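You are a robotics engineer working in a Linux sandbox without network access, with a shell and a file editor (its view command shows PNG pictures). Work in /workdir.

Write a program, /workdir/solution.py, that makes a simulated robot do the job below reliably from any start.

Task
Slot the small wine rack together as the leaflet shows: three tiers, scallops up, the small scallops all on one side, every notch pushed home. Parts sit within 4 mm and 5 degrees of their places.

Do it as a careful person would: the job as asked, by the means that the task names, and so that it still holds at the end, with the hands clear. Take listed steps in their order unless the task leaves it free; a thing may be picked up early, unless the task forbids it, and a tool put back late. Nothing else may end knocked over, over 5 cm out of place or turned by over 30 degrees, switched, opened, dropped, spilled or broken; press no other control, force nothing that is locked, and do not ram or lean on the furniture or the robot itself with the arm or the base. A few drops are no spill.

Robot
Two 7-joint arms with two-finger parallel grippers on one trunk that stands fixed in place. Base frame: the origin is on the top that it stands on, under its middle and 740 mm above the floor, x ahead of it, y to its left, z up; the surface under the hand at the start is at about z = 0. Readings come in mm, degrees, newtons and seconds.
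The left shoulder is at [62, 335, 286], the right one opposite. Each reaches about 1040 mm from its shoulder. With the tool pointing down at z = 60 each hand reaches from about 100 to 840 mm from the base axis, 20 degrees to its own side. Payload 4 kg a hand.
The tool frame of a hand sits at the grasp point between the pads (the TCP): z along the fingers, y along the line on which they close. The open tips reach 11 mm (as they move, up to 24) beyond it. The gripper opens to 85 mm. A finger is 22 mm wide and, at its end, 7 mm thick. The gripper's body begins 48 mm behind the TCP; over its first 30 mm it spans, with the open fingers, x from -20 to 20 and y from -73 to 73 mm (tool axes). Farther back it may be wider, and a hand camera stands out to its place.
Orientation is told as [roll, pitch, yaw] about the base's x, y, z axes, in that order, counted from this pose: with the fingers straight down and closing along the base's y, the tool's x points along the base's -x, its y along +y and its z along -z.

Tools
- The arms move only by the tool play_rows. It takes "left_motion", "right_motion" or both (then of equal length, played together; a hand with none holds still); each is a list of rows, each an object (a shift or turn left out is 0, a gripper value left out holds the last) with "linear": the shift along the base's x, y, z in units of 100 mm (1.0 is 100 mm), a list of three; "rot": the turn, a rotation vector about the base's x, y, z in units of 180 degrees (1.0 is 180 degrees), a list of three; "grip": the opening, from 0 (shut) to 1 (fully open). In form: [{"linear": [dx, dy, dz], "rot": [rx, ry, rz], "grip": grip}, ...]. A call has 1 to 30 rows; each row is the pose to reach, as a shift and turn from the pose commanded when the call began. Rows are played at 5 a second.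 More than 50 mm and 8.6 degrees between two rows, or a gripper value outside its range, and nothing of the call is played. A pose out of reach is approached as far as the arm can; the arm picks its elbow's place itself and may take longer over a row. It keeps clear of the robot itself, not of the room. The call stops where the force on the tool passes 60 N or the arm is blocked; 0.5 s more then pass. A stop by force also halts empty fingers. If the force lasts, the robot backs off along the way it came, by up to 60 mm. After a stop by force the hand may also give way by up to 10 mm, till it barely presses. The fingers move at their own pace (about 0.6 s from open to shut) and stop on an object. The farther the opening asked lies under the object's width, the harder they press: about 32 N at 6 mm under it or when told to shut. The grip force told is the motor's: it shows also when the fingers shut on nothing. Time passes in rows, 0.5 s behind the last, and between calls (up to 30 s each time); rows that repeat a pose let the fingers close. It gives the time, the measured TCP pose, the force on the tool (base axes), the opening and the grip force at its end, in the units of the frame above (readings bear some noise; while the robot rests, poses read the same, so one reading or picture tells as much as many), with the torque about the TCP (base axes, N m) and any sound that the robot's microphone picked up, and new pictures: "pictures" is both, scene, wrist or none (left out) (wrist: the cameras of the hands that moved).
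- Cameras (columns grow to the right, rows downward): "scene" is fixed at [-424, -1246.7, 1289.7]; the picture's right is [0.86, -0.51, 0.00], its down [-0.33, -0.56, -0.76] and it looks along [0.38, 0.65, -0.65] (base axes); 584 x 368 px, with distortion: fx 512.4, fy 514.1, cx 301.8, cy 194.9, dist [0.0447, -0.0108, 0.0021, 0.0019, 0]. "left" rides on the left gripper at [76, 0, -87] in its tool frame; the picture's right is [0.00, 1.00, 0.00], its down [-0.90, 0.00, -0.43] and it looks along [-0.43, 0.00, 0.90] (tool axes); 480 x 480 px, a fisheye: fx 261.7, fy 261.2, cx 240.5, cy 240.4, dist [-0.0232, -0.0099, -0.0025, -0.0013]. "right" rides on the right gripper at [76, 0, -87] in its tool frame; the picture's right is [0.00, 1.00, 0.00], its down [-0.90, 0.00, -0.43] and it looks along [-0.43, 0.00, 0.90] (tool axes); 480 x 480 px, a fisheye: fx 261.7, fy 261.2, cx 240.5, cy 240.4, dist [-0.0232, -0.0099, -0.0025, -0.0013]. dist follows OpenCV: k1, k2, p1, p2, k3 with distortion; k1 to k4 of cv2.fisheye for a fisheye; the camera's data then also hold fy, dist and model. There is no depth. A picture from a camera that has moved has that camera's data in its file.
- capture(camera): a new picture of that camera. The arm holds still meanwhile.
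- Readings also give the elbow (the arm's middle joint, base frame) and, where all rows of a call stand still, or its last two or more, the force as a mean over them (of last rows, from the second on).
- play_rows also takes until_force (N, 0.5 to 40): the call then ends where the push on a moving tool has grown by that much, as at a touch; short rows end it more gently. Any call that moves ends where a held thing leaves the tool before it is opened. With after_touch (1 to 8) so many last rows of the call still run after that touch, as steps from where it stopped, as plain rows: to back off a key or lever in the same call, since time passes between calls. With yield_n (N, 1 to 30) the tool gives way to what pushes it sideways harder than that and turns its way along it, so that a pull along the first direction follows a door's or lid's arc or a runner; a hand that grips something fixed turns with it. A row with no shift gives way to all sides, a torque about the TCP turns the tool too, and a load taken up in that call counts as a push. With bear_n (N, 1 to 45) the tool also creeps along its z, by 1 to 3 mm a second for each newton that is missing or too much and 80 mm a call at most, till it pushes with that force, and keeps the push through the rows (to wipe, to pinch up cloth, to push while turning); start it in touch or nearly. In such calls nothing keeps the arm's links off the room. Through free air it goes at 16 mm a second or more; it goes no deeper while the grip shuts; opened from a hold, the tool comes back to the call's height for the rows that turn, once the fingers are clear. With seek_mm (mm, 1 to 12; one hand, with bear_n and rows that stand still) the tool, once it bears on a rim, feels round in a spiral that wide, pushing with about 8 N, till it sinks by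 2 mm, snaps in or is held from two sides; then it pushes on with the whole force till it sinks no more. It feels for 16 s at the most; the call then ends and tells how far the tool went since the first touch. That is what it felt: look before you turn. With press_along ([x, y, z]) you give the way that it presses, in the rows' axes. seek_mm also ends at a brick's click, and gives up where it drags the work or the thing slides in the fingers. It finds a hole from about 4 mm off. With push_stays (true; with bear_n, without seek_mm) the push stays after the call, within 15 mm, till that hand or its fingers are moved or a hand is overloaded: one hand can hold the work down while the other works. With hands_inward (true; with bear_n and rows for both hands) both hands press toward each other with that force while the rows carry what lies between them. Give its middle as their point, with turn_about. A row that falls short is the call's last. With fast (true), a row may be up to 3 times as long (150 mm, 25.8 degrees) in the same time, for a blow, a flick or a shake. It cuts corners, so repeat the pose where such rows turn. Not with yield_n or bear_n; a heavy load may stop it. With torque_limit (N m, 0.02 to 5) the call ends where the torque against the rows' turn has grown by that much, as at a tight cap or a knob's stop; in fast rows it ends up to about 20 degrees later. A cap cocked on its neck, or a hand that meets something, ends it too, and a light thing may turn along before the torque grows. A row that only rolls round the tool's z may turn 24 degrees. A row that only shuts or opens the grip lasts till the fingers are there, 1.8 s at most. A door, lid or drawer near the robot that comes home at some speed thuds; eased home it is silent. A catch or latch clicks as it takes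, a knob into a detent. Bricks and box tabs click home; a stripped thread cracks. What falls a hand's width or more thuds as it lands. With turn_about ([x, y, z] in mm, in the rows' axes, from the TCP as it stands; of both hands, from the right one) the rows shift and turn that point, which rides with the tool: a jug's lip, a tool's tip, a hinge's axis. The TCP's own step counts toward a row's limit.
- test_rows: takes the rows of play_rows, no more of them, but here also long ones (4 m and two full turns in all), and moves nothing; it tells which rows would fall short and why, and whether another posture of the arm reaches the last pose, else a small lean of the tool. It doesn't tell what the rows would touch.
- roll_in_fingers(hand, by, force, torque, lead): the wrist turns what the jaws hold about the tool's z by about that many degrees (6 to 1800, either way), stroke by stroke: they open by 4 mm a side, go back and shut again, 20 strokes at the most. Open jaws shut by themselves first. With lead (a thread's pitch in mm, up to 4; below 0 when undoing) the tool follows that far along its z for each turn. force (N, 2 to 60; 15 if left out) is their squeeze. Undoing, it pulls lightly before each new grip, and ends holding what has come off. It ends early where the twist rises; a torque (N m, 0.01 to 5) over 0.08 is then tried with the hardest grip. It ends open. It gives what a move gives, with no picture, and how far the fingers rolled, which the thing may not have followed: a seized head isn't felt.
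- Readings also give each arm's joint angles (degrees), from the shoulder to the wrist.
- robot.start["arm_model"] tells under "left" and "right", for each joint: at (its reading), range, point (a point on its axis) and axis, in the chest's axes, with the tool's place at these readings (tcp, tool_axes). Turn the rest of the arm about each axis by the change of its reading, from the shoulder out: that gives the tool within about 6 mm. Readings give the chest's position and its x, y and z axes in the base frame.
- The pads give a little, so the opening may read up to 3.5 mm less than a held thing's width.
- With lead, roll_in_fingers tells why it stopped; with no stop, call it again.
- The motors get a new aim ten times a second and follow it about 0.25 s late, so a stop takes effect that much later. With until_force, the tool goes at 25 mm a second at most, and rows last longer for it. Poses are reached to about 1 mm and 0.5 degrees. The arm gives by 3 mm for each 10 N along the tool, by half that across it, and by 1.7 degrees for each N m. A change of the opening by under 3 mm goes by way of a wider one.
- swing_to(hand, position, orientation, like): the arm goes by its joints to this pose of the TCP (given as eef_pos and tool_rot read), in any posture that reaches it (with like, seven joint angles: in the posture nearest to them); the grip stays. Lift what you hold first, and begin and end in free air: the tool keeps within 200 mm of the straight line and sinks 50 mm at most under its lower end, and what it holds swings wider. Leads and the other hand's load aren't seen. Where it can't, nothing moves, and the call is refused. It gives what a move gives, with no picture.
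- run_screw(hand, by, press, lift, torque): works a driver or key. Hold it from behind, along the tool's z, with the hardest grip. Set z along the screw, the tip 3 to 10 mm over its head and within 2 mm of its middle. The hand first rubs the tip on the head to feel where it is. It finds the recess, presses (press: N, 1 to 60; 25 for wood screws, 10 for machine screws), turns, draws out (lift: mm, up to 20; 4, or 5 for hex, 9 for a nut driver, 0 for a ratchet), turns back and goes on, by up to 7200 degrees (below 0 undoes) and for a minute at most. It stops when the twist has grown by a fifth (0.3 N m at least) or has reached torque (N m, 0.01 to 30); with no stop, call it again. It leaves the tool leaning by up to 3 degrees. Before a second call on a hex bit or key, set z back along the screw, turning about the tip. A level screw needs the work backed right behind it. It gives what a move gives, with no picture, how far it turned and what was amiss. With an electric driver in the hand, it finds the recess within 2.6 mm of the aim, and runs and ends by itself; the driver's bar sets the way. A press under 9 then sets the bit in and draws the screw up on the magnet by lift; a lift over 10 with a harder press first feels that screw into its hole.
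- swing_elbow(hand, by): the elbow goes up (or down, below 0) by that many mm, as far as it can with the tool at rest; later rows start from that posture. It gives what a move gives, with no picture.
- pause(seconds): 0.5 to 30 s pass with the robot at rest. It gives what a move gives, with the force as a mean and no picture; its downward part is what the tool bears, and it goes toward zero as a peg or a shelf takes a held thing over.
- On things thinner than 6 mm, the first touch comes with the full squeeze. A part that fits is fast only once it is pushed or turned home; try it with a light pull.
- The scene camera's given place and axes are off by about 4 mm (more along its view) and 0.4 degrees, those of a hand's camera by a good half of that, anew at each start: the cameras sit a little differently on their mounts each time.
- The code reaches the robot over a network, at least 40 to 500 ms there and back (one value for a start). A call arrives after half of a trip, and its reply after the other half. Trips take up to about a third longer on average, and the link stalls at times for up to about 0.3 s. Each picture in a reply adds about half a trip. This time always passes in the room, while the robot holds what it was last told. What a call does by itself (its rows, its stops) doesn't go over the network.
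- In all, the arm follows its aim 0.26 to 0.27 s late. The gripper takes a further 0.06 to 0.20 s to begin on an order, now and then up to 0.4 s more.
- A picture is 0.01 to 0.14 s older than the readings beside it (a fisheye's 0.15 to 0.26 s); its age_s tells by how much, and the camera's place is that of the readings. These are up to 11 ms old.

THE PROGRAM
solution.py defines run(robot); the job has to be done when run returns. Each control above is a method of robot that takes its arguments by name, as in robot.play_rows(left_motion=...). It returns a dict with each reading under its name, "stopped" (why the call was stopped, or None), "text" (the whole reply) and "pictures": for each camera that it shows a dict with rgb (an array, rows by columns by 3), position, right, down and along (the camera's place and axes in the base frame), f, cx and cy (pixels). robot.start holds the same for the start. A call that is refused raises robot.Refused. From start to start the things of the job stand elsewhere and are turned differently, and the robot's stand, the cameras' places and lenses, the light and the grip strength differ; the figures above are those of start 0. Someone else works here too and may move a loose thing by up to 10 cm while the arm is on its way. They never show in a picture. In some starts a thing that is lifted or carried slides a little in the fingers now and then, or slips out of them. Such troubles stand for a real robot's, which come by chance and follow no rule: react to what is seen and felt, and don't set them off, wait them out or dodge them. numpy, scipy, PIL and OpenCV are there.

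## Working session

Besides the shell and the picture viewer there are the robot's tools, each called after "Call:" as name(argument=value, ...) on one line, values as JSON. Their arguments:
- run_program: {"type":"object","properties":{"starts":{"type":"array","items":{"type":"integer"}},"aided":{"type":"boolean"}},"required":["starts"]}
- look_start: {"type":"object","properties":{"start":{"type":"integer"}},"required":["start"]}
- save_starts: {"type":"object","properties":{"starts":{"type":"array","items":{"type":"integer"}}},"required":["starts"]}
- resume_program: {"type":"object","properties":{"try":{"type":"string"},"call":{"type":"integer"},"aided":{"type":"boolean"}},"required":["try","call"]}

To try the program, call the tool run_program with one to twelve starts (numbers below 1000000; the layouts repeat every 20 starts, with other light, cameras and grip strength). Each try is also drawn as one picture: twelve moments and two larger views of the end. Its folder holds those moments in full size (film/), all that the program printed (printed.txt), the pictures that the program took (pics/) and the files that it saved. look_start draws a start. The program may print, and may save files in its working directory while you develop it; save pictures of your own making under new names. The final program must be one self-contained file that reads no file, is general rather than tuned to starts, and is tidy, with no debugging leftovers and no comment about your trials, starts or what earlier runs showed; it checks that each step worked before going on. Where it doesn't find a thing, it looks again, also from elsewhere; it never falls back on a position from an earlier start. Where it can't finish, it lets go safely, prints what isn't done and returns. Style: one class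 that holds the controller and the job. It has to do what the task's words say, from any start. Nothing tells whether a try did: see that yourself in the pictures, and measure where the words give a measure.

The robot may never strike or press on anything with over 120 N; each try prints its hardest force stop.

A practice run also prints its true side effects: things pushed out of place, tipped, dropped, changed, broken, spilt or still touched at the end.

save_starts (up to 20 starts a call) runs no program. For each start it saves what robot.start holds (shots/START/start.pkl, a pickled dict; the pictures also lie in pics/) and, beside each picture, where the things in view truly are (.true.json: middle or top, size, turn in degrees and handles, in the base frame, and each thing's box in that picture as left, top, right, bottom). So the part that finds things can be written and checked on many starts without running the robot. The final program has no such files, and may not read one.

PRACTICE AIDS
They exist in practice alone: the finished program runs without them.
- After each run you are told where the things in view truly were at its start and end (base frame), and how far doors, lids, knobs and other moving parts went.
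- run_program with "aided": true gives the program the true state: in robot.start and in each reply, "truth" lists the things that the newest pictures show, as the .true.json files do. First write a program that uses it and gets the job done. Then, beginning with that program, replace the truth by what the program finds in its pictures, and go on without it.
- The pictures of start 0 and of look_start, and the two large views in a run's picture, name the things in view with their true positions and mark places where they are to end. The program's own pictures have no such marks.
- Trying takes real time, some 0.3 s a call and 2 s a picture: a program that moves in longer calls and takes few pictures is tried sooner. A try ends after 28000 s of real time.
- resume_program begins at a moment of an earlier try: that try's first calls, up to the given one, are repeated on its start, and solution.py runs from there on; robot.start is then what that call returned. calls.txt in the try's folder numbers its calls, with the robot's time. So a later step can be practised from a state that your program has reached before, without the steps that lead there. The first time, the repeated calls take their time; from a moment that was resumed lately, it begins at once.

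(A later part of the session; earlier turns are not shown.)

```bash
cd /workdir/dev; cat src/15_room.py
```

```text
    # ------------------------------------------------------------------ reach

    @staticmethod
    def wrist_from_shoulder(hand, pose):
        return pose[:3, 3] - WRIST_TO_TCP * pose[:3, 2] - SHOULDERS[hand]

    def winding(self, hand, pose):
        """The wrist's bearing from the shoulder, and how far its last joint is wound (it can go from 0 to 360)."""
        offset = self.wrist_from_shoulder(hand, pose)
        bearing = np.degrees(np.arctan2(offset[1], offset[0]))
        return bearing, (bearing - np.degrees(np.arctan2(-pose[0, 1], pose[1, 1]))) % 360

    def strain(self, hand, pose):
        """A cost that grows near the limits of the arm, taken with its elbow up; infinite beyond them."""
        wrist = self.wrist_from_shoulder(hand, pose)
        distance, radius = np.linalg.norm(wrist), np.hypot(*wrist[:2])
        if not 250 < distance < 715 or radius < 150 or wrist[0] < 20 or pose[2, 2] > -0.3:
            return np.inf
        outward = np.r_[wrist[:2] / radius, 0]
        slope = np.arctan2(wrist[2], radius) - np.arccos(
            (FOREARM ** 2 + distance ** 2 - UPPER_ARM ** 2) / (2 * FOREARM * distance))
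        forearm = np.cos(slope) * outward + (0, 0, np.sin(slope))
        hinge = np.cross(forearm, pose[:3, 2])
        wound = np.degrees(np.arctan2(hinge @ pose[:3, 0], hinge @ pose[:3, 1])) % 360
        slack = 180 - max(abs(wound - 180), abs(self.winding(hand, pose)[1] - 180))
        if np.cross(outward, hinge)[2] < 0.12 or slack < 32 or forearm @ pose[:3, 2] < -0.3:
            return np.inf
        return max(275 - distance, distance - 670, 0) / 20 + max(55 - slack, 0) / 15

    def linkage(self, hand, angles):
        """At these joint angles: the tool's pose, the elbow's place, and how each joint moves the tool."""
        model = self.robot.start["arm_model"][hand]
        chain, points, axes = frame(origin=self.robot.start["chest position"]), [], []
        for point, axis, change in zip(np.array(model["point"]), np.array(model["axis"]), angles - model["at"]):
            points.append(apply(chain, point))
            axes.append(chain[:3, :3] @ axis)
            spin = cv2.Rodrigues(axis * np.radians(change))[0]
            chain = chain @ frame(spin, point - spin @ point)
        tool = chain @ frame(np.transpose(model["tool_axes"]), model["tcp"])
        slopes = np.c_[np.radians(np.cross(axes, tool[:3, 3] - points)) @ tool[:3, :3], axes @ tool[:3, :3]]
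        return tool, points[3], slopes.T

    def toward(self, hand, angles, pose, free=1.0):
        """The joints after the least change that takes the tool to a nearby pose: the way the arm itself moves."""
        tool, _, slopes = self.linkage(hand, angles)
        return angles + np.linalg.pinv(slopes * free, 1e-4) @ untwist(inverse(tool) @ pose)

    def posture(self, hand, pose, third):
        """The joint angles for a pose of the tool pointing down, with the elbow up and the third joint as given."""
        bearing, winding = self.winding(hand, pose)
        side = 1 if hand == "left" else -1
        angles = np.array([-side * bearing, 15, 0, 90, 0, 75, side * (winding - 180)])
        for angle in np.r_[0, 0, 0, np.linspace(0, third, 5), third]:
            angles[2] = angle
            angles = self.toward(hand, angles, pose, np.arange(7) != 2)
        return angles

    def elbow_room(self, hand, angles):
        """The gap between the elbow and the wall on the left, at these joint angles."""
        return self.table_left + WALL_GAP - ELBOW_RADIUS - self.linkage(hand, angles)[1][1]

    def cramp(self, hand, angles, stops):
        """How badly the arm would fare from these angles on through these poses: under 1 is at ease.

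        Its first and third joints wind up against each other, which swings the elbow out, maybe to the wall."""
        worst = 0.0
        for stop in stops:
            start = self.linkage(hand, angles)[0]
            for pose in self.crossing(hand, start, angles[6], stop)[::2] + [stop]:
                angles = self.toward(hand, angles, pose)
                wound = (np.abs(angles[[2, 4, 5, 6]]) - (0, 60, 90, 130)) / (60, 60, 22, 35)
                worst = max(worst, *wound, (100 - self.elbow_room(hand, angles)) / 60)
        return worst

    # ------------------------------------------------------------------ clearance

    @staticmethod
    def make_hand():
        """Points on the outside of the fingers, the gripper, its camera and the wrist, in the tool frame."""
        rings = []
        for z_from, z_to, back, front, narrow, wide in HAND_SECTIONS:
            spacing = 12 if z_from > -130 else 24
            for z, half in np.linspace((z_from, narrow), (z_to, wide), 2 + (z_from - z_to) // spacing):
                xs, ys = np.linspace(back, front, 2 + (front - back) // 13), np.linspace(-half, half, 2 + int(half / 7))
                rings += [corners(xs, (-half, half), (z,)), corners((back, front), ys, (z,))]
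        return np.vstack(rings)

    @staticmethod
    def column(pose, low, high, radius=0.0):
        """An obstacle that stands on the table and holds this box: middle, direction, half sizes, rounding, top."""
        level = upright(0, 0, yaw_of(pose))
        points = apply(inverse(level) @ pose, corners(*zip(low, high)))
        low, high = points.min(axis=0), points.max(axis=0)
        return np.r_[apply(level, (low + high) / 2)[:2], level[:2, 0], (high - low)[:2] / 2, radius, high[2]]

    def part_column(self, kind, pose):
        return self.column(pose, self.shapes[kind].low, self.shapes[kind].high)

    def fixtures(self):
        """The walls beside and beyond the table, the robot's own posts and the leaflet, as columns."""
        origin = np.eye(4)
        columns = [self.column(origin, (-900, self.table_left + WALL_GAP - 5, 0), (1900, 2000, TALL)),
                   self.column(origin, (0, 0, 0), (0, 0, TALL), 45), self.column(origin, (0, -20, 0), (73, 20, 122), 5)]
        columns += [self.column(frame(origin=at), (0, 0, 0), (0, 0, TALL), 52) for at in SHOULDERS.values()]
        if self.leaflet is not None:
            columns.append(self.column(origin, (self.table_front() + 20, -2000, 0), (1900, 2000, TALL)))
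            lean, half = np.radians(SHEET_LEAN), SHEET_WIDTH / 2
            for slope in np.arange(0, SHEET_HEIGHT, 33):
                columns.append(self.column(self.leaflet, (slope * np.sin(lean), -half, 0),
                                           (SHEET_DEPTH, half, (slope + 33) * np.cos(lean)), 6))
        return columns

    def table_front(self):
        """The table reaches at least as far as the leaflet that stands on it."""
        return self.leaflet[0, 3] + SHEET_DEPTH

    def rest_pose(self, hand):
        return tool_pose(430, min(self.table_left - 150, 540) if hand == "left" else -500, 330, -180)

    def other_arm(self, hand):
        """The columns that the other arm fills at rest while this hand works: its upper arm, and its hand."""
        other = HANDS[hand == "left"]
        return [self.column(frame(origin=SHOULDERS[other]), (0, 0, 0), (100, 0, TALL), 52),
                self.column(self.rest_pose(other), (-10, 0, 0), (40, 0, -TALL), 75)]

    @staticmethod
    def gaps(points, columns):
        """From each column (first axis) to each point: the level distance, and the height over its top."""
        x, y, cos, sin, half_length, half_width, radius, top = np.reshape(columns, (-1, 8)).T[..., None]
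        along = np.abs((points[:, 0] - x) * cos + (points[:, 1] - y) * sin) - half_length
        across = np.abs((points[:, 1] - y) * cos - (points[:, 0] - x) * sin) - half_width
        level = np.hypot(np.maximum(along, 0), np.maximum(across, 0)) + np.minimum(np.maximum(along, across), 0)
        return level - radius, points[:, 2] - top

    def clearance(self, points, columns):
        """The least distance from the points to each column."""
        columns, middle = np.array(columns), points.mean(axis=0)
        result = self.gaps(middle[None], columns)[0][:, 0] - np.linalg.norm((points - middle)[:, :2], axis=1).max()
        near = result < 40
        result[near] = np.maximum(*self.gaps(points, columns[near])).min(axis=1)
        return result

    # ------------------------------------------------------------------ routes

    def crossing(self, hand, start, last_joint, goal, bulge=(0, 0), timing=0.0):
        """Tool poses from the start to the goal, with the wrist wound the way it can go.

        The line bulges by so many mm along x and y; timing shifts the turn toward its start or its end."""
        (bearing, winding), (end_bearing, end_winding) = self.winding(hand, start), self.winding(hand, goal)
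        wound = 180 + last_joint * (1 if hand == "left" else -1)
        yaws = np.array([bearing - wound - wrap(winding - wound), end_bearing - end_winding])
        leans = [turn("z", -yaw) @ pose[:3, :3] for yaw, pose in zip(yaws, (start, goal))]
        lean = Rotation.from_matrix(leans[0].T @ leans[1]).as_rotvec()
        span = np.linalg.norm((goal - start)[:2, 3]) + 2 * np.linalg.norm(bulge)
        poses = []
        for share in np.linspace(0, 1, 3 + int(max(span / 20, abs(yaws[1] - yaws[0]) / 6))):
            turned = np.clip((share - max(timing, 0)) / (1 - abs(timing)), 0, 1)
            axes = turn("z", yaws @ (1 - turned, turned)) @ leans[0] @ Rotation.from_rotvec(lean * turned).as_matrix()
            place = (start + share * (goal - start))[:3, 3] + np.r_[bulge, 0] * np.sin(np.pi * share)
            poses.append(frame(axes, place))
        return poses

    def route(self, hand, goal, floor):
        """The lowest crossing to the goal that keeps the hand clear of everything, and its load even if it slides."""
        body, sag = self.hand_points, np.zeros(len(self.hand_points))
        for part in [part for part in self.parts if part.held == hand]:
            shape = self.shapes[part.kind]
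            body = np.vstack([body, apply(part.pose, shape.hull)])
            sag = np.r_[sag, np.full(len(shape.hull), SLIDE_ROOM if plain(part.hold) else shape.height)]
        boards = [self.part_column(part.kind, part.pose) for part in self.parts if not part.held]
        columns = np.array(self.fixtures() + self.other_arm(hand)[:1] + boards)
        tall = columns[:, -1] >= TALL
        margins = np.minimum(*(self.clearance(apply(end, body), columns[tall]) for end in (self.aim[hand], goal)))
        best = None
        for bulge, timing in DETOURS:
            poses = self.crossing(hand, self.aim[hand], self.joints(hand)[6], goal, bulge, timing)
            needed = []
            for pose in poses:
                points = apply(pose, body)
                level, over = self.gaps(points, columns[~tall])
                room = (over - sag)[level < 18].min(initial=points[:, 2].min())
                needed.append(max(floor, pose[2, 3] + HEADROOM - room))
            needed = np.array(needed)
            needed[[0, -1]] = np.maximum(needed[[0, -1]], (self.aim[hand][2, 3], goal[2, 3]))
            needed = np.minimum(np.maximum.accumulate(needed), np.maximum.accumulate(needed[::-1])[::-1])
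            apart = np.abs(np.subtract.outer(*[np.arange(len(poses))] * 2))
            heights = (needed - 18 * np.maximum(apart - 1, 0)).max(axis=1)
            fault = 0.0
            for index, (pose, height) in enumerate(zip(poses, heights)):
                pose[2, 3] = height
                wrist = self.wrist_from_shoulder(hand, pose)
                radius, least = np.hypot(*wrist[:2]), np.sqrt(max(255.0 ** 2 - wrist[2] ** 2, 150.0 ** 2))
                if radius < least and 0 < index < len(poses) - 1:
                    pose[:2, 3] += wrist[:2] * (least / radius - 1)
                shortfall = np.minimum(margins, 25) - 2 - self.clearance(apply(pose, body), columns[tall])
                fault = max(fault, shortfall.max(), np.linalg.norm(wrist) - 725,
                            abs(self.winding(hand, pose)[1] - 180) - 165 if 0.2 < index / len(poses) and timing else 0)
            if best is None or fault < best[0]:
                best = fault, poses
            if fault <= 0:
                break
        self.route_fault = best[0], bulge, timing  #DBG
        if best[0] > 0: debug('  ROUTE fault', self.route_fault)  #DBG
        return best[1]
```

Call:
run_program(starts=[101,102,103,104,105,106,107,108,109,110,111,112])

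```text
start 101: the program ran to its end; ended at 466 s after 195 calls; force stops 0; side effects: none; picture: runs/031_start101/film.png
truly, at the start (base frame, mm): low foot middle [358.0, 195.0, 17.0], turned -7.0 degrees; low foot middle [330.0, 29.0, 17.0], turned 30.0 degrees; neck rail middle [329.0, 274.0, 22.0], turned -11.0 degrees; bottle rail middle [320.0, 335.0, 22.0], turned 0.0 degrees; tall side middle [275.0, -163.0, 51.0], turned 1.0 degrees; tall side middle [302.0, -215.0, 51.0], turned 4.0 degrees; neck rail middle [248.0, 387.0, 22.0], turned -4.0 degrees; bottle rail middle [303.0, 432.0, 22.0], turned 0.0 degrees; tall side middle [353.0, -265.0, 51.0], turned -3.0 degrees; tall side middle [407.0, -372.0, 51.0], turned -2.0 degrees; neck rail middle [390.0, 490.0, 22.0], turned 6.0 degrees; bottle rail middle [380.0, 604.0, 22.0], turned -176.0 degrees; leaflet middle [589.0, 162.0, 133.0], turned -87.0 degrees
truly, at the end (base frame, mm): low foot middle [422.0, 61.0, 17.0], turned -90.0 degrees; low foot middle [198.0, 60.0, 17.0], turned 90.0 degrees; neck rail middle [310.0, 139.0, 34.0], turned 0.0 degrees; bottle rail middle [310.0, -17.0, 34.0], turned 0.0 degrees; tall side middle [422.0, 61.0, 85.0], turned 90.0 degrees; tall side middle [199.0, 60.0, 85.0], turned 90.0 degrees; neck rail middle [310.0, 139.0, 136.0], turned 0.0 degrees; bottle rail middle [311.0, -17.0, 136.0], turned 0.0 degrees; tall side middle [199.0, 61.0, 187.0], turned 90.0 degrees; tall side middle [423.0, 62.0, 187.0], turned 90.0 degrees; neck rail middle [311.0, 140.0, 238.0], turned 0.0 degrees; bottle rail middle [310.0, -17.0, 238.0], turned -180.0 degrees; hanging loop middle [360.0, -620.0, 27.0], turned -90.0 degrees; brass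 crown middle [380.0, -700.0, 12.0], turned -90.0 degrees; candle sleeve middle [288.0, -687.0, 29.0], turned -90.0 degrees; candle sleeve middle [222.0, -654.0, 29.0], turned -90.0 degrees
The rack is complete.

start 102: the program ran to its end; ended at 455 s after 254 calls; force stops 0; side effects: none; picture: runs/031_start102/film.png
truly, at the start (base frame, mm): low foot middle [280.0, -20.0, 17.0], turned 140.0 degrees; low foot middle [284.0, -167.0, 17.0], turned -19.0 degrees; neck rail middle [239.0, 122.0, 22.0], turned -8.0 degrees; bottle rail middle [352.0, 183.0, 22.0], turned 0.0 degrees; tall side middle [343.0, -283.0, 51.0], turned 13.0 degrees; tall side middle [292.0, -364.0, 51.0], turned -4.0 degrees; neck rail middle [315.0, 241.0, 22.0], turned 1.0 degrees; bottle rail middle [326.0, 282.0, 22.0], turned 0.0 degrees; tall side middle [258.0, -417.0, 51.0], turned -3.0 degrees; tall side middle [382.0, -498.0, 51.0], turned -10.0 degrees; neck rail middle [321.0, 340.0, 22.0], turned 9.0 degrees; bottle rail middle [424.0, 415.0, 22.0], turned 0.0 degrees; leaflet middle [580.0, -111.0, 133.0], turned -95.0 degrees
truly, at the end (base frame, mm): low foot middle [419.0, -60.0, 17.0], turned 90.0 degrees; low foot middle [195.0, -62.0, 17.0], turned -90.0 degrees; neck rail middle [307.0, 17.0, 34.0], turned 1.0 degrees; bottle rail middle [307.0, -139.0, 34.0], turned 1.0 degrees; tall side middle [195.0, -62.0, 85.0], turned 90.0 degrees; tall side middle [419.0, -60.0, 85.0], turned 90.0 degrees; neck rail middle [308.0, 17.0, 238.0], turned 0.0 degrees; bottle rail middle [307.0, -139.0, 238.0], turned 0.0 degrees; tall side middle [419.0, -60.0, 187.0], turned -90.0 degrees; tall side middle [195.0, -62.0, 187.0], turned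 90.0 degrees; neck rail middle [308.0, 17.0, 136.0], turned 0.0 degrees; bottle rail middle [307.0, -139.0, 136.0], turned 0.0 degrees; hanging loop middle [360.0, -770.0, 27.0], turned -90.0 degrees
The rack is complete.

start 103: the program ran to its end; ended at 476 s after 234 calls; force stops 0; side effects: none; picture: runs/031_start103/film.png
truly, at the start (base frame, mm): low foot middle [306.0, 240.0, 17.0], turned -165.0 degrees; low foot middle [281.0, 56.0, 17.0], turned 18.0 degrees; neck rail middle [357.0, 611.0, 22.0], turned -5.0 degrees; bottle rail middle [320.0, 335.0, 22.0], turned 0.0 degrees; tall side middle [227.0, -113.0, 51.0], turned 2.0 degrees; tall side middle [375.0, -173.0, 51.0], turned -5.0 degrees; neck rail middle [298.0, 383.0, 22.0], turned 5.0 degrees; bottle rail middle [330.0, 433.0, 22.0], turned 2.0 degrees; tall side middle [304.0, -261.0, 51.0], turned -1.0 degrees; tall side middle [430.0, -358.0, 51.0], turned -15.0 degrees; neck rail middle [336.0, 485.0, 22.0], turned -5.0 degrees; bottle rail middle [378.0, 549.0, 22.0], turned 4.0 degrees; leaflet middle [619.0, 100.0, 133.0], turned -90.0 degrees
truly, at the end (base frame, mm): low foot middle [198.0, 80.0, 17.0], turned -90.0 degrees; low foot middle [422.0, 80.0, 17.0], turned 90.0 degrees; neck rail middle [310.0, 158.0, 238.0], turned 0.0 degrees; bottle rail middle [309.0, 2.0, 34.0], turned 0.0 degrees; tall side middle [422.0, 80.0, 85.0], turned 90.0 degrees; tall side middle [198.0, 79.0, 85.0], turned -90.0 degrees; neck rail middle [310.0, 158.0, 34.0], turned 0.0 degrees; bottle rail middle [309.0, 1.0, 136.0], turned 0.0 degrees; tall side middle [421.0, 80.0, 187.0], turned -90.0 degrees; tall side middle [197.0, 79.0, 187.0], turned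 90.0 degrees; neck rail middle [309.0, 157.0, 136.0], turned 0.0 degrees; bottle rail middle [309.0, 1.0, 238.0], turned 0.0 degrees; hanging loop middle [360.0, -620.0, 27.0], turned -90.0 degrees; brass crown middle [380.0, -700.0, 12.0], turned -90.0 degrees; candle sleeve middle [288.0, -687.0, 29.0], turned -90.0 degrees; candle sleeve middle [222.0, -654.0, 29.0], turned -90.0 degrees
The rack is complete.

start 104: the program ran to its end; ended at 641 s after 250 calls; force stops 0; side effects: none; picture: runs/031_start104/film.png
truly, at the start (base frame, mm): low foot middle [346.0, 60.0, 17.0], turned 177.0 degrees; low foot middle [350.0, -9.0, 17.0], turned 7.0 degrees; neck rail middle [320.0, 285.0, 22.0], turned 0.0 degrees; bottle rail middle [318.0, 330.0, 22.0], turned -2.0 degrees; tall side middle [262.0, -106.0, 51.0], turned -12.0 degrees; tall side middle [230.0, -190.0, 51.0], turned 17.0 degrees; neck rail middle [291.0, 407.0, 22.0], turned -2.0 degrees; bottle rail middle [290.0, 165.0, 22.0], turned 177.0 degrees; tall side middle [334.0, -268.0, 51.0], turned -4.0 degrees; tall side middle [245.0, -359.0, 51.0], turned 2.0 degrees; neck rail middle [360.0, 501.0, 22.0], turned -172.0 degrees; bottle rail middle [292.0, 619.0, 22.0], turned -10.0 degrees; leaflet middle [589.0, 24.0, 133.0], turned -84.0 degrees
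truly, at the end (base frame, mm): low foot middle [187.0, 101.0, 17.0], turned 90.0 degrees; low foot middle [411.0, 100.0, 17.0], turned 90.0 degrees; neck rail middle [299.0, 179.0, 34.0], turned 0.0 degrees; bottle rail middle [300.0, 23.0, 34.0], turned 0.0 degrees; tall side middle [412.0, 101.0, 85.0], turned -90.0 degrees; tall side middle [188.0, 101.0, 85.0], turned 90.0 degrees; neck rail middle [300.0, 179.0, 136.0], turned 0.0 degrees; bottle rail middle [300.0, 23.0, 136.0], turned 0.0 degrees; tall side middle [188.0, 101.0, 187.0], turned 90.0 degrees; tall side middle [412.0, 100.0, 187.0], turned -90.0 degrees; neck rail middle [300.0, 178.0, 238.0], turned 180.0 degrees; bottle rail middle [300.0, 22.0, 238.0], turned 0.0 degrees; hanging loop middle [360.0, -620.0, 27.0], turned -90.0 degrees; brass crown middle [380.0, -700.0, 12.0], turned -90.0 degrees; candle sleeve middle [288.0, -687.0, 29.0], turned -90.0 degrees; candle sleeve middle [222.0, -654.0, 29.0], turned -90.0 degrees
The rack is complete.

start 105: the program ran to its end; ended at 485 s after 210 calls; force stops 0; side effects: none; picture: runs/031_start105/film.png
truly, at the start (base frame, mm): low foot middle [323.0, 180.0, 17.0], turned 178.0 degrees; low foot middle [376.0, 99.0, 17.0], turned -1.0 degrees; neck rail middle [273.0, 257.0, 22.0], turned 17.0 degrees; bottle rail middle [320.0, 335.0, 22.0], turned 0.0 degrees; tall side middle [326.0, -28.0, 51.0], turned 20.0 degrees; tall side middle [277.0, -119.0, 51.0], turned -13.0 degrees; neck rail middle [298.0, 380.0, 22.0], turned -4.0 degrees; bottle rail middle [335.0, 429.0, 22.0], turned 2.0 degrees; tall side middle [272.0, -239.0, 51.0], turned 26.0 degrees; tall side middle [301.0, -369.0, 51.0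], turned -28.0 degrees; neck rail middle [409.0, 473.0, 22.0], turned 1.0 degrees; bottle rail middle [286.0, 557.0, 22.0], turned -167.0 degrees; leaflet middle [601.0, 193.0, 133.0], turned -91.0 degrees
truly, at the end (base frame, mm): low foot middle [202.0, 102.0, 17.0], turned 105.0 degrees; low foot middle [418.0, 160.0, 17.0], turned -75.0 degrees; neck rail middle [290.0, 206.0, 34.0], turned 15.0 degrees; bottle rail middle [331.0, 56.0, 34.0], turned 15.0 degrees; tall side middle [419.0, 160.0, 85.0], turned 105.0 degrees; tall side middle [203.0, 102.0, 85.0], turned -75.0 degrees; neck rail middle [291.0, 206.0, 136.0], turned 15.0 degrees; bottle rail middle [331.0, 55.0, 238.0], turned 15.0 degrees; tall side middle [419.0, 159.0, 187.0], turned -75.0 degrees; tall side middle [203.0, 102.0, 187.0], turned -75.0 degrees; neck rail middle [291.0, 206.0, 238.0], turned 15.0 degrees; bottle rail middle [331.0, 55.0, 136.0], turned -165.0 degrees; hanging loop middle [360.0, -620.0, 27.0], turned -90.0 degrees; brass crown middle [380.0, -700.0, 12.0], turned -90.0 degrees; candle sleeve middle [288.0, -687.0, 29.0], turned -90.0 degrees; candle sleeve middle [222.0, -654.0, 29.0], turned -90.0 degrees
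The rack is complete.

start 106: the program ran to its end; ended at 457 s after 243 calls; force stops 0; side effects: none; picture: runs/031_start106/film.png
truly, at the start (base frame, mm): low foot middle [245.0, -138.0, 17.0], turned 176.0 degrees; low foot middle [244.0, -249.0, 17.0], turned -9.0 degrees; neck rail middle [284.0, 27.0, 22.0], turned -3.0 degrees; bottle rail middle [359.0, 74.0, 22.0], turned 1.0 degrees; tall side middle [221.0, -386.0, 51.0], turned 0.0 degrees; tall side middle [355.0, -476.0, 51.0], turned -1.0 degrees; neck rail middle [313.0, 122.0, 22.0], turned 0.0 degrees; bottle rail middle [376.0, 179.0, 22.0], turned -7.0 degrees; tall side middle [326.0, -524.0, 51.0], turned -2.0 degrees; tall side middle [292.0, -594.0, 51.0], turned 4.0 degrees; neck rail middle [334.0, 238.0, 22.0], turned 2.0 degrees; bottle rail middle [349.0, 354.0, 22.0], turned 169.0 degrees; leaflet middle [583.0, -262.0, 133.0], turned -91.0 degrees
truly, at the end (base frame, mm): low foot middle [413.0, -140.0, 17.0], turned 90.0 degrees; low foot middle [189.0, -139.0, 17.0], turned 90.0 degrees; neck rail middle [300.0, -62.0, 34.0], turned 0.0 degrees; bottle rail middle [301.0, -218.0, 34.0], turned 0.0 degrees; tall side middle [413.0, -141.0, 85.0], turned 90.0 degrees; tall side middle [188.0, -140.0, 85.0], turned 90.0 degrees; neck rail middle [301.0, -62.0, 136.0], turned 0.0 degrees; bottle rail middle [301.0, -218.0, 136.0], turned 0.0 degrees; tall side middle [189.0, -140.0, 187.0], turned 90.0 degrees; tall side middle [413.0, -141.0, 187.0], turned 90.0 degrees; neck rail middle [301.0, -63.0, 238.0], turned 0.0 degrees; bottle rail middle [301.0, -219.0, 238.0], turned 180.0 degrees; leaflet middle [583.0, -262.0, 133.0], turned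 -91.0 degrees
The rack is complete.

start 107: the program ran to its end; ended at 727 s after 365 calls; force stops 0; side effects: none; picture: runs/031_start107/film.png
truly, at the start (base frame, mm): low foot middle [279.0, 3.0, 17.0], turned -172.0 degrees; low foot middle [322.0, -252.0, 17.0], turned -3.0 degrees; neck rail middle [246.0, -129.0, 22.0], turned 39.0 degrees; bottle rail middle [250.0, 140.0, 22.0], turned 2.0 degrees; tall side middle [257.0, -328.0, 51.0], turned -3.0 degrees; tall side middle [301.0, -375.0, 51.0], turned 2.0 degrees; neck rail middle [262.0, 201.0, 22.0], turned -5.0 degrees; bottle rail middle [300.0, 57.0, 22.0], turned -177.0 degrees; tall side middle [314.0, -455.0, 51.0], turned 2.0 degrees; tall side middle [272.0, -568.0, 51.0], turned 31.0 degrees; neck rail middle [314.0, 410.0, 22.0], turned 12.0 degrees; bottle rail middle [270.0, 295.0, 22.0], turned -2.0 degrees; leaflet middle [579.0, -179.0, 133.0], turned -92.0 degrees
truly, at the end (base frame, mm): low foot middle [422.0, -111.0, 17.0], turned -90.0 degrees; low foot middle [198.0, -111.0, 17.0], turned -90.0 degrees; neck rail middle [311.0, -34.0, 136.0], turned 0.0 degrees; bottle rail middle [311.0, -190.0, 136.0], turned 0.0 degrees; tall side middle [423.0, -111.0, 85.0], turned -90.0 degrees; tall side middle [423.0, -112.0, 187.0], turned 90.0 degrees; neck rail middle [310.0, -33.0, 34.0], turned 0.0 degrees; bottle rail middle [311.0, -189.0, 34.0], turned -180.0 degrees; tall side middle [199.0, -112.0, 85.0], turned 90.0 degrees; tall side middle [199.0, -112.0, 187.0], turned 90.0 degrees; neck rail middle [311.0, -34.0, 238.0], turned 0.0 degrees; bottle rail middle [312.0, -190.0, 238.0], turned -180.0 degrees; leaflet middle [579.0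, -179.0, 133.0], turned -92.0 degrees
The rack is complete.

start 108: the program ran to its end; ended at 794 s after 299 calls; force stops 0; side effects: none; picture: runs/031_start108/film.png
truly, at the start (base frame, mm): low foot middle [259.0, -40.0, 17.0], turned 42.0 degrees; low foot middle [215.0, -164.0, 17.0], turned 14.0 degrees; neck rail middle [335.0, 115.0, 22.0], turned 13.0 degrees; bottle rail middle [320.0, 185.0, 22.0], turned 0.0 degrees; tall side middle [337.0, -248.0, 51.0], turned -4.0 degrees; tall side middle [221.0, -328.0, 51.0], turned 19.0 degrees; neck rail middle [407.0, 238.0, 22.0], turned -2.0 degrees; bottle rail middle [335.0, 289.0, 22.0], turned 1.0 degrees; tall side middle [307.0, -421.0, 51.0], turned 5.0 degrees; tall side middle [233.0, -496.0, 51.0], turned 5.0 degrees; neck rail middle [339.0, 342.0, 22.0], turned -2.0 degrees; bottle rail middle [324.0, 458.0, 22.0], turned -151.0 degrees; leaflet middle [572.0, -158.0, 133.0], turned -93.0 degrees
truly, at the end (base frame, mm): low foot middle [412.0, -59.0, 17.0], turned 90.0 degrees; low foot middle [188.0, -60.0, 17.0], turned 90.0 degrees; neck rail middle [300.0, 18.0, 34.0], turned 0.0 degrees; bottle rail middle [301.0, -138.0, 34.0], turned 0.0 degrees; tall side middle [189.0, -61.0, 85.0], turned -90.0 degrees; tall side middle [413.0, -59.0, 187.0], turned 90.0 degrees; neck rail middle [300.0, 18.0, 136.0], turned 1.0 degrees; bottle rail middle [301.0, -138.0, 136.0], turned 1.0 degrees; tall side middle [412.0, -59.0, 85.0], turned 90.0 degrees; tall side middle [189.0, -61.0, 187.0], turned 90.0 degrees; neck rail middle [300.0, 18.0, 238.0], turned 1.0 degrees; bottle rail middle [301.0, -138.0, 238.0], turned -179.0 degrees; hanging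 loop middle [360.0, -770.0, 27.0], turned -90.0 degrees; leaflet middle [572.0, -158.0, 133.0], turned -93.0 degrees
The rack is complete.

start 109: the program ran to its end; ended at 964 s after 408 calls; force stops 0; side effects: none; picture: runs/031_start109/film.png
truly, at the start (base frame, mm): low foot middle [311.0, 110.0, 17.0], turned -172.0 degrees; low foot middle [226.0, -49.0, 17.0], turned 110.0 degrees; neck rail middle [236.0, 186.0, 22.0], turned 173.0 degrees; bottle rail middle [297.0, 241.0, 22.0], turned -2.0 degrees; tall side middle [331.0, -212.0, 51.0], turned -19.0 degrees; tall side middle [291.0, -286.0, 51.0], turned 4.0 degrees; neck rail middle [412.0, 284.0, 22.0], turned -2.0 degrees; bottle rail middle [372.0, 353.0, 22.0], turned 1.0 degrees; tall side middle [272.0, -352.0, 51.0], turned 11.0 degrees; tall side middle [208.0, -459.0, 51.0], turned 24.0 degrees; neck rail middle [341.0, 419.0, 22.0], turned 1.0 degrees; bottle rail middle [337.0, 519.0, 22.0], turned -18.0 degrees; leaflet middle [571.0, -32.0, 133.0], turned -90.0 degrees
truly, at the end (base frame, mm): low foot middle [413.0, 9.0, 17.0], turned -90.0 degrees; low foot middle [189.0, 10.0, 17.0], turned 90.0 degrees; neck rail middle [301.0, 87.0, 34.0], turned 180.0 degrees; bottle rail middle [300.0, -69.0, 34.0], turned 0.0 degrees; tall side middle [189.0, 9.0, 85.0], turned -90.0 degrees; tall side middle [413.0, 8.0, 85.0], turned 90.0 degrees; neck rail middle [301.0, 87.0, 136.0], turned 0.0 degrees; bottle rail middle [300.0, -69.0, 238.0], turned 0.0 degrees; tall side middle [413.0, 9.0, 187.0], turned 90.0 degrees; tall side middle [189.0, 9.0, 187.0], turned 90.0 degrees; neck rail middle [301.0, 87.0, 238.0], turned 0.0 degrees; bottle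 rail middle [300.0, -69.0, 136.0], turned 0.0 degrees; hanging loop middle [360.0, -720.0, 27.0], turned -90.0 degrees; brass crown middle [380.0, -800.0, 12.0], turned -90.0 degrees; candle sleeve middle [288.0, -787.0, 29.0], turned -90.0 degrees; candle sleeve middle [222.0, -754.0, 29.0], turned -90.0 degrees
The rack is complete.

start 110: the program ran to its end; ended at 461 s after 227 calls; force stops 0; side effects: none; picture: runs/031_start110/film.png
truly, at the start (base frame, mm): low foot middle [383.0, -1.0, 17.0], turned 8.0 degrees; low foot middle [234.0, -169.0, 17.0], turned -31.0 degrees; neck rail middle [354.0, 88.0, 22.0], turned 0.0 degrees; bottle rail middle [265.0, 161.0, 22.0], turned -164.0 degrees; tall side middle [274.0, -361.0, 51.0], turned -2.0 degrees; tall side middle [252.0, -317.0, 51.0], turned 3.0 degrees; neck rail middle [357.0, 419.0, 22.0], turned 162.0 degrees; bottle rail middle [320.0, 235.0, 22.0], turned 0.0 degrees; tall side middle [357.0, -414.0, 51.0], turned -1.0 degrees; tall side middle [236.0, -559.0, 51.0], turned 1.0 degrees; neck rail middle [394.0, 285.0, 22.0], turned 7.0 degrees; bottle rail middle [330.0, 340.0, 22.0], turned -1.0 degrees; leaflet middle [619.0, -100.0, 133.0], turned -90.0 degrees
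truly, at the end (base frame, mm): low foot middle [421.0, -71.0, 17.0], turned 90.0 degrees; low foot middle [197.0, -70.0, 17.0], turned -90.0 degrees; neck rail middle [310.0, 7.0, 34.0], turned 0.0 degrees; bottle rail middle [309.0, -149.0, 34.0], turned 180.0 degrees; tall side middle [422.0, -71.0, 85.0], turned -90.0 degrees; tall side middle [422.0, -72.0, 187.0], turned 90.0 degrees; neck rail middle [310.0, 8.0, 238.0], turned 180.0 degrees; bottle rail middle [309.0, -149.0, 136.0], turned 0.0 degrees; tall side middle [197.0, -71.0, 85.0], turned 90.0 degrees; tall side middle [198.0, -70.0, 187.0], turned 90.0 degrees; neck rail middle [310.0, 7.0, 136.0], turned 0.0 degrees; bottle rail middle [309.0, -149.0, 238.0], turned 0.0 degrees
The rack is complete.

start 111: the program ran to its end; ended at 499 s after 230 calls; force stops 0; side effects: none; picture: runs/031_start111/film.png
truly, at the start (base frame, mm): low foot middle [318.0, 53.0, 17.0], turned 178.0 degrees; low foot middle [285.0, -168.0, 17.0], turned 15.0 degrees; neck rail middle [260.0, -42.0, 22.0], turned -19.0 degrees; bottle rail middle [324.0, 200.0, 22.0], turned -162.0 degrees; tall side middle [299.0, -247.0, 51.0], turned 5.0 degrees; tall side middle [386.0, -317.0, 51.0], turned -1.0 degrees; neck rail middle [389.0, 509.0, 22.0], turned 170.0 degrees; bottle rail middle [422.0, 318.0, 22.0], turned -170.0 degrees; tall side middle [329.0, -383.0, 51.0], turned 0.0 degrees; tall side middle [384.0, -457.0, 51.0], turned 15.0 degrees; neck rail middle [383.0, 379.0, 22.0], turned 0.0 degrees; bottle rail middle [293.0, 430.0, 22.0], turned 173.0 degrees; leaflet middle [593.0, 16.0, 133.0], turned -89.0 degrees
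truly, at the end (base frame, mm): low foot middle [422.0, -1.0, 17.0], turned 90.0 degrees; low foot middle [198.0, -1.0, 17.0], turned 90.0 degrees; neck rail middle [310.0, 77.0, 34.0], turned 180.0 degrees; bottle rail middle [310.0, -79.0, 34.0], turned 180.0 degrees; tall side middle [423.0, -2.0, 85.0], turned 90.0 degrees; tall side middle [199.0, 0.0, 85.0], turned 90.0 degrees; neck rail middle [311.0, 77.0, 136.0], turned 180.0 degrees; bottle rail middle [311.0, -79.0, 136.0], turned 180.0 degrees; tall side middle [199.0, -1.0, 187.0], turned 90.0 degrees; tall side middle [423.0, -3.0, 187.0], turned 90.0 degrees; neck rail middle [311.0, 77.0, 238.0], turned 0.0 degrees; bottle rail middle [312.0, -80.0, 238.0], turned 180.0 degrees; hanging loop middle [360.0, -720.0, 27.0], turned -90.0 degrees; brass crown middle [380.0, -800.0, 12.0], turned -90.0 degrees; candle sleeve middle [288.0, -787.0, 29.0], turned -90.0 degrees; candle sleeve middle [222.0, -754.0, 29.0], turned -90.0 degrees
The rack is complete.

start 112: the program ran to its end; ended at 570 s after 243 calls; force stops 0; side effects: none; picture: runs/031_start112/film.png
truly, at the start (base frame, mm): low foot middle [298.0, -96.0, 17.0], turned -172.0 degrees; low foot middle [328.0, -160.0, 17.0], turned -6.0 degrees; neck rail middle [298.0, -35.0, 22.0], turned -179.0 degrees; bottle rail middle [301.0, 73.0, 22.0], turned -14.0 degrees; tall side middle [231.0, -236.0, 51.0], turned 9.0 degrees; tall side middle [359.0, -306.0, 51.0], turned -2.0 degrees; neck rail middle [255.0, 217.0, 22.0], turned 22.0 degrees; bottle rail middle [426.0, 332.0, 22.0], turned 179.0 degrees; tall side middle [318.0, -368.0, 51.0], turned -13.0 degrees; tall side middle [314.0, -461.0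, 51.0], turned 4.0 degrees; neck rail middle [305.0, 409.0, 22.0], turned -6.0 degrees; bottle rail middle [332.0, 518.0, 22.0], turned 154.0 degrees; leaflet middle [606.0, 54.0, 133.0], turned -87.0 degrees
truly, at the end (base frame, mm): low foot middle [202.0, -30.0, 17.0], turned -105.0 degrees; low foot middle [417.0, -90.0, 17.0], turned 75.0 degrees; neck rail middle [330.0, 15.0, 136.0], turned -16.0 degrees; bottle rail middle [289.0, -135.0, 34.0], turned -16.0 degrees; tall side middle [418.0, -90.0, 85.0], turned 75.0 degrees; tall side middle [202.0, -30.0, 85.0], turned 75.0 degrees; neck rail middle [330.0, 16.0, 34.0], turned -16.0 degrees; bottle rail middle [290.0, -135.0, 136.0], turned 164.0 degrees; tall side middle [202.0, -30.0, 187.0], turned 75.0 degrees; tall side middle [418.0, -90.0, 187.0], turned 75.0 degrees; neck rail middle [331.0, 15.0, 238.0], turned -16.0 degrees; bottle rail middle [289.0, -136.0, 238.0], turned 164.0 degrees; hanging loop middle [360.0, -720.0, 27.0], turned -90.0 degrees; brass crown middle [380.0, -800.0, 12.0], turned -90.0 degrees; candle sleeve middle [288.0, -787.0, 29.0], turned -90.0 degrees; candle sleeve middle [222.0, -754.0, 29.0], turned -90.0 degrees
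The rack is complete.
```

```bash
cd /workdir/dev; python ev.py 031; python t32.py 031 | cut -c1-200
```

```text
101 u | S12 | u | slide(199.2 side left: [ -0.5 -31.2   0.5]) | u | S12 | done 465.7 0
102 S12 | pick?(351.5 neck left 0.83 257) | S12 | done 454.6 0
103 u | u | S12 | slide(82.0 foot right: [ 0.  -2.8 -0.1]) | slide(244.5 bottle left: [-0.1 -2.7  0.4]) | slide(367.6 bottle left: [ 0.3 -3.4  0.5]) | S12 | done 476.4 0
104 u | S12 | park | width 0.0 | u | u | S11 | S12 | S12 | done 640.4 0
105 u | S12 | u | u | slide(249.0 bottle left: [-0.2 -2.8  0.3]) | slide(277.4 side left: [ -1.1 -10.7   0.8]) | STOP(304.5 side right 320.6 stopped in row 12 (right hand): the held thing left the t) | ASTRAY 320.6 right [-243.3  -13.8   60.4   -0.4    0.3   67.5] [39.7, -0.1, -5.7, 120.3, 0 | PUTBACK 320.6 False [ 250.9 -136.9  239.1] | u | u | S12 | u | slide(396.1 bottle left: [-0.4 -5.8  0.5]) | u | S12 | done 485.3 0
106 u | S12 | u | u | S12 | done 456.9 0
107 S12 | park | STOP(83.4 neck left 107.3 stopped in row 8 (left hand): the held thing left the too) | ASTRAY 107.3 left [-176.3  -78.     0.5   -0.4   -0.1   22.8] [51.4, 27.3, 6.7, 109.2, -4. | PUTBACK 107.3 False [342.7  31.1 122.6] | S12 | park | slide(145.7 neck left: [-0.2 -5.   0.6]) | width 0.1 | S12 | u | slide(278.9 bottle left: [-0.2 -2.6  1.1]) | slide(530.5 bottle left: [-0.8 -5.5  1.9]) | stuck(530.5 bottle left) | STOP(592.2 neck left 610.8 stopped in row 9 (left hand): the held thing left the too) | ASTRAY 610.8 left [  0.8 -20.1  19.4   0.1   0.5  -0.9] [46.7, 8.5, 13.5, 121.7, -2.1, 49. | PUTBACK 610.8 False [311.6 155.7 190.5] | u | S12 | S12 | done 726.8 0
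108 S12 | slide(159.0 bottle left: [-0.5  0.1  2.7]) | stuck(159.0 bottle left) | slide(206.1 side left: [ 0.3 -4.5 -0.1]) | u | STOP(469.6 bottle left 490.5 stopped in row 10 (left hand): the held thing left the to) | ASTRAY 490.5 left [  7.6 -28.4  27.5  -0.1   0.6  -1.4] [37.7, 0.8, 9.9, 118.4, 0.4, 60.3, | PUTBACK 490.5 False [312.2 197.1 243.6] | FALLEN bottle [308.2 333.2   9. ] [-0. -1.  0.] 0.85 | S12 | park | RIGHT 559.3 [ 1.4 -1.3  2.6 -0.6  0.1 -0. ] 0.69 w 14.5 [ 13.7  41.6  -4.  104.8  31.6  57 | FALLEN bottle [318.8 310.5   9. ] [-0. -1.  0.] 0.83 | S12 | park | u | RIGHT 648.9 [-0.5 -0.2  0.6  3.   0.2  0.6] 0.74 w 14.6 [  69.8   49.3  -20.9   90.3   58. | RIGHT 658.2 [ 1.1 -9.1 -0.7 -8.3 -0.9  2. ] 0.74 w 14.8 [  2.9  10.9  56.6 140.  -16.4  35 | RIGHT 661.8 [ 0.  -0.5 -0.5 -0.6 -0.2 -0.1] 0.7 w 14.8 [-22.8  58.6  39.2 100.2 -19.8  88. | u | S12 | slide(708.8 bottle right: [-0.9 -5.1  2.3]) | S12 | done 794.1 0
109 S12 | slide(99.6 neck right: [ 0.  -2.9 -0.2]) | u | STOP(274.7 bottle left 289.3 stopped in row 8 (left hand): the held thing left the too) | ASTRAY 289.3 left [  41.2 -252.1   28.2    0.     0.4   -1. ] [46.6, 10.3, 22.4, 119.6, -4 | PUTBACK 289.3 False [343.7 182.5 191.2] | FALLEN bottle [364.2 333.5   9. ] [ 0.  1. -0.] 0.83 | S12 | park | RIGHT 352.5 [ 0.5 -0.7 -0.4 -1.  -0.2 -0.2] 0.61 w 14.5 [ -0.5  40.7  26.3 104.9 -44.6  55 | u | FALLEN bottle [400.  266.4   9. ] [-0. -1.  0.] 0.81 | S12 | park | u | u | u | STOP(399.8 bottle left 436.5 stopped in row 4 (left hand): the held thing left the too) | RIGHT 438.1 [0. 0. 0. 0. 0. 0.] 0.27 w 0.2 [-32.4  51.5 -20.6  94.4 -27.4  53.1 128.1] | PUTBACK 438.1 False [530.3 300.1  69.4] | FALLEN bottle [405.1 268.4   9. ] [-0. -1.  0.] 0.83 | S12 | park | u | u | u | RIGHT 511.1 [-0.3 -5.4  1.9 -2.9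 -0.5 -2. ] 0.57 w 14.4 [-31.4  52.3 -20.9  92.  -26.   54 | RIGHT 515.4 [-0.1 -1.7 -0.9  3.8  0.3 -1. ] 0.71 w 14.4 [ 13.8   6.6  19.4 139.9  -3.8  34 | RIGHT 518.7 [-0.1 -1.9 -1.3 -3.6  0.6 -0.2] 0.73 w 14.4 [ 33.2  48.2  19.3 110.5   7.6  69 | u | S12 | u | slide(647.6 side right: [-0.1 -3.6  0.2]) | slide(710.4 bottle left: [ 5.7  2.8 -8.6]) | slide(710.4 bottle left: [-0.  -3.6 -1.6]) | stuck(710.4 bottle left) | slide(710.4 bottle left: [ 0. -4. -1.]) | stuck(710.4 bottle left) | slide(710.4 bottle left: [-0.   3.4  0.7]) | stuck(710.4 bottle left) | stuck(710.4 bottle left) | stuck(710.4 bottle left) | slide(710.4 bottle left: [6.  4.1 0.2]) | stuck(710.4 bottle left) | stuck(710.4 bottle left) | stuck(710.4 bottle left) | PUTBACK 816.2 True [315.2 -69.2 270.6] | S12 | park | u | S12 | done 963.6 0
110 S12 | slide(168.0 side right: [-0.5 -5.7  0.4]) | slide(226.7 neck left: [-0.3 -2.6  0.5]) | slide(260.0 bottle left: [-0.1 -3.7  0.2]) | u | u | S12 | done 461.0 0
111 S12 | u | park | u | S12 | done 498.5 0
112 u | S12 | park | u | S12 | done 569.4 0
031_start101 696 least room (139, 406.7) 
031_start102 545 least room (105, 264.2) 
031_start103 702 least room (153, 414.4) 
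031_start104 704 least room (126, 73.1) 
031_start105 693 least room (166, 257.7) 
031_start106 445 least room (44, 433.3) 
031_start107 492 least room (59, 24.2) 
031_start108 550 least room (63, 510.9) 
031_start109 605 least room (32, 424.7) 
031_start110 494 least room (48, 439.3) 
031_start111 598 least room (110, 329.8) 
031_start112 594 least room (97, 499.9) 
upright 1263 real minus model room, percentiles [-16.  -7.  -4.  -2.   0.   3.  26.]
slanted 142 real minus model room, percentiles [-89. -83. -11.  -3.  -0.   2.  15.]
[[272. 200. 112.  25.   0.]
 [271. 202. 121.  26.   0.]
 [253. 275. 237.  30.   0.]
 [330. 285. 269.   0.   0.]
 [246. 140. 125.   0.   0.]
 [388. 226. 216.   0.   0.]
 [613. 302. 292.   0.   0.]
 [211. 323. 314.   0.   0.]
 [170. 122. 114.   0.   0.]
 [138. 153. 146.   0.   0.]
 [324. 226. 220.   0.   0.]
 [219. 215. 208.   0.   0.]
 [450. 435. 429.   0.   0.]
 [198. 185. 179.   0.   0.]
 [168. 143. 138.   0.   0.]]
```

```bash
cd /workdir; awk '/^MOVE 710.4/{p=1} p{print}' runs/031_start109/debug.txt | cut -c1-200 | head -110
```

```text
MOVE 710.4 bottle left [180.2 264.6] -> [299.5 -69.3 216. ] 0 slot hold [22.  0. 31.] 30 30 10.6
  pick 714.0 [-0.4 -0.6 -0.  -0.  -0.  -0.1] 0.81 surprise 0
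  calib -0.5 0.3 [-0.3 -0.2 -0.   0.   0.   0. ] -0.36
  first try [-0.4 -0.   0.9  0.   0.4 -0.2] 0.43
  held [ 5.7  0.   2.8 -0.  -8.6 -0. ] 1.0 57 w 17.7
  first try [-0.1  0.  -0.7 -0.   0.9 -0. ] 0.53
  held [-0.   0.  -3.6  0.  -1.6  0. ] 1.0 42 w 17.7
  seat [(array([ 0. ,  0. ,  0.1, -0. ]), 0.0, 0), (array([ 0., -0., -0.,  0.]), 0.0, 0)] span 224.48
  down 732.9 [-0.7 -0.4 -0.1] [-0.7 -0.4 17.2 -0.3  0.  -0.1] [-0.6, 0.6, 0.6]
  bear [ 0.1 -0.1 11.1 -0.2  0.   0.1] [-0.2, 3.9, 7.2] [0.09, 0.23, 0.0]
  held [0.  0.  1.7 0.  0.7 0. ] 1.0 9 w 17.7
  misfit 735.6 [ 0.1  0.1 14.3]
  held [ 0. -0. -0.  0. -0.  0.] 1.0 9 w 17.7
  seat [(array([0., 0., 0., 0.]), 0.0, 0), (array([0., 0., 0., 0.]), 0.0, 0)] span 224.48
  down 741.0 [-0.3 -0.  -0. ] [ 0.  -0.2 13.  -0.2  0.3 -0.1] [0.0, 0.6, 1.1]
  bear [ 0.  -0.4 12.8  0.   0.1 -0.1] [-0.3, 3.4, 9.9] [0.07, 0.22, -0.04]
  first try [ 0.1 -0.  -2.8 -0.  -0.  -0. ] 0.33
  held [ 0. -0. -4. -0. -1. -0.] 0.69 0 w 17.7
  misfit 745.2 [ 0.3  0.6 10.7]
  held [ 0.  -0.  -0.3 -0.   0.2 -0. ] 0.64 14 w 17.7
  seat [(array([0., 0., 0., 0.]), 0.0, 0), (array([0.1, 0.1, 0. , 0. ]), 0.97, 30)] span 224.53
  down 753.4 [-0.7 -0.5 -0. ] [ 0.4 -0.3  9.  -0.2 -0.3 -0.1] [-0.2, 0.4, 0.1]
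  bear [ 0.8 -0.4  8.9 -0.2 -0.3 -0.1] [-0.8, 1.7, 11.9] [0.14, 0.04, 0.06]
  held [-0.   0.   3.4  0.   0.7  0. ] 1.0 9 w 17.7
  misfit 757.6 [ 0.7  0.8 13. ]
  held [ 0. -0.  0.  0.  0.  0.] 1.0 9 w 17.7
  seat [(array([0., 0., 0., 0.]), 0.0, 0), (array([-0., -0., -0., -0.]), 0.0, 0)] span 224.56
  down 764.2 [-0.   0.2  0. ] [ 0.   0.2 12.3  0.   0.3 -0. ] [1.0, 1.1, 0.7]
  bear [ 0.2  0.1 12.2 -0.1  0.3 -0. ] [0.3, 1.8, 11.1] [0.09, 0.04, 0.04]
  held [ 0.  -0.  -0.3 -0.  -0.1 -0. ] 1.0 9 w 17.7
  misfit 768.3 [ 0.2  1.  12.8]
  held [-0.  -0.  -0.3 -0.  -0.1 -0. ] 1.0 9 w 17.7
  seat [(array([0., 0., 0., 0.]), 0.0, 0), (array([0., 0., 0., 0.]), 0.0, 0)] span 224.56
  down 778.4 [-0.1 -0.1  0. ] [-0.2 -0.3 12.2 -0.  -0.  -0.1] [0.1, 1.0, 0.4]
  bear [ 0.  -0.5 12.1 -0.1 -0.  -0. ] [0.8, 1.7, 12.1] [0.08, 0.05, 0.02]
  held [-0.  -0.  -2.1 -0.  -1.   0. ] 1.0 9 w 17.7
  misfit 782.5 [ 1.1  0.6 12. ]
  first try [ 0.  0.  0.  0.  0. -0.] 0.0
  held [ 0.6 -0.  -1.9  0.   0.8 -0. ] 0.47 48 w 17.7
  seat [(array([0., 0., 0., 0.]), 0.0, 0), (array([-0.2, -0.4,  0.1,  0.1]), 0.88, 66)] span 223.99
  down 791.2 [-0.6  0.1 -0.1] [-0.8  0.2  8.4  0.   0.2 -0.2] [-0.3, -0.1, 0.2]
  bear [-0.5  0.1  8.3 -0.1  0.2 -0.2] [0.6, 1.2, 12.2] [0.08, 0.06, -0.01]
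  held [ 6.  -0.1  4.1  0.   0.2 -0. ] 0.83 12 w 17.7
  misfit 795.5 [ 4.6  0.4 13.3]
  held [0. 0. 0. 0. 0. 0.] 1.0 9 w 17.7
  seat [(array([0., 0., 0., 0.]), 0.0, 0), (array([ 0. ,  0. , -0.1, -0. ]), 0.0, 0)] span 224.08
  down 800.8 [-0.4  0.6 -0.1] [-0.3  0.7 12.4 -0.1  0.2 -0.1] [0.9, -0.4, 0.6]
  bear [ 0.   0.6 12.4 -0.2  0.2 -0.1] [0.3, 1.6, 12.0] [0.08, 0.04, 0.02]
  held [ 0.  -0.  -0.8  0.  -0.3  0. ] 1.0 9 w 17.7
  misfit 804.9 [ 0.1  1.3 11.8]
  held [-0. -0.  0.  0.  0. -0.] 1.0 9 w 17.7
  seat [(array([0., 0., 0., 0.]), 0.0, 0), (array([0., 0., 0., 0.]), 0.0, 0)] span 224.08
  down 810.2 [-0.9  0.2  0.2] [-0.7  0.2 11.7 -0.   0.1  0.1] [0.6, 0.3, 0.6]
  bear [-0.5  0.2 11.6 -0.1  0.1  0.1] [0.1, 1.0, 11.0] [0.11, 0.18, 0.11]
  held [ 0.   0.   0.8  0.   0.3 -0. ] 1.0 9 w 17.7
  misfit 814.2 [ 0.6  0.9 13.3]
  PUTBACK 816.2 True [315.2 -69.2 270.6]
  slot 5 True [0.2 1.  0.3] 0.84 1.0
  slot 5 False [2.9 2.7 3. ] 0.07 0.46
  flip? bottle 0.77 -0.235
survey 855.3 12 [('b', 172, 257)] 0.77
MOVE 855.3 bottle left [172.3 257.2] -> [220.  304.9   0. ] 45 PARK hold [44.  0. 31.] 30 30 10.6
  pick 867.7 [-1.1 -0.3 -0.  -0.   0.  -0.1] 0.8 surprise 0
  calib -0.5 0.48 [ 0.4 -0.2  0.   0.  -0.1 -0. ] -0.25
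  first try [-0.2  0.1  0.6 -0.2  0.2  0.1] 0.53
  held [-0.2  0.1  0.6 -0.2  0.2  0.1] 0.53 61 w 18.1
  down 882.1 [-0.2 -0.4  0.2] [-1.6  0.6 -0.  -0.   0.2  0.2] [-0.5, 0.7, 1.3]
  first try [-0.2  0.1  0.5 -0.1 -0.1  0.1] 0.53
  held [-0.2  0.1  0.4 -0.1 -0.1  0.1] 0.55 61 w 18.1
  misfit 884.6 [0.8 1.5 0.6]
MOVE 889.4 bottle left [218.8 304.9] -> [299.5 -69.3 216. ] 0 slot hold [ 0.   0.  35.2] 30 30 8.1
  pick 892.1 [ 0.3 -0.   0.   0.   0.   0.1] 0.83 surprise 0
  calib 0.2 0.42 [ 0.1  0.   0.2  0.  -0.   0. ] -0.41
  first try [-0.1  0.3  0.9  0.   0.5 -0.1] 0.46
  held [ 0.1  0.  -0.9  0.  -0.6  0.1] 0.52 43 w 18.1
  first try [-0.   0.1  0.   0.   0.   0.1] 0.52
  held [-0.   0.   0.   0.   0.   0.1] 0.52 43 w 18.1
  seat [(array([0., 0., 0., 0.]), 0.0, 0), (array([0.2, 0. , 0. , 0.1]), 0.72, 117)] span 223.9
  down 911.3 [ 0.2  0.2 -0.2] [-0.1 -0.2 -1.3  0.3  0.1 -0.2] [0.3, 0.8, 0.1]
  bear [ 0.  -0.3 -1.4  0.2  0.1 -0.2] [-1.5, 2.2, 9.0] [0.04, 0.16, 0.03]
  first try [ 0.2  0.1  0.2 -0.  -0.6  0.2] 0.51
  held [ 0.2  0.1  0.2 -0.  -0.6  0.2] 0.52 49 w 18.1
  misfit 916.0 [0.  0.5 1.5]
  UNWIND 926.1 right [  7.2  15.5  42.7  87.7 -10.7  81.   36.1] [-13.2  13.5  15.   87.1  -3.6  80.   28.4] 0.63
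  UNWOUND 928.9 right [-13.2  13.5  15.   87.1  -3.4  80.   28.2] None
  slot 5 True [0.6 0.5 0.2] 0.83 1.0
  slot 5 True [0.  0.4 0.1] 0.79 1.0
survey 951.2 12 [] 9
done 963.6 0
```

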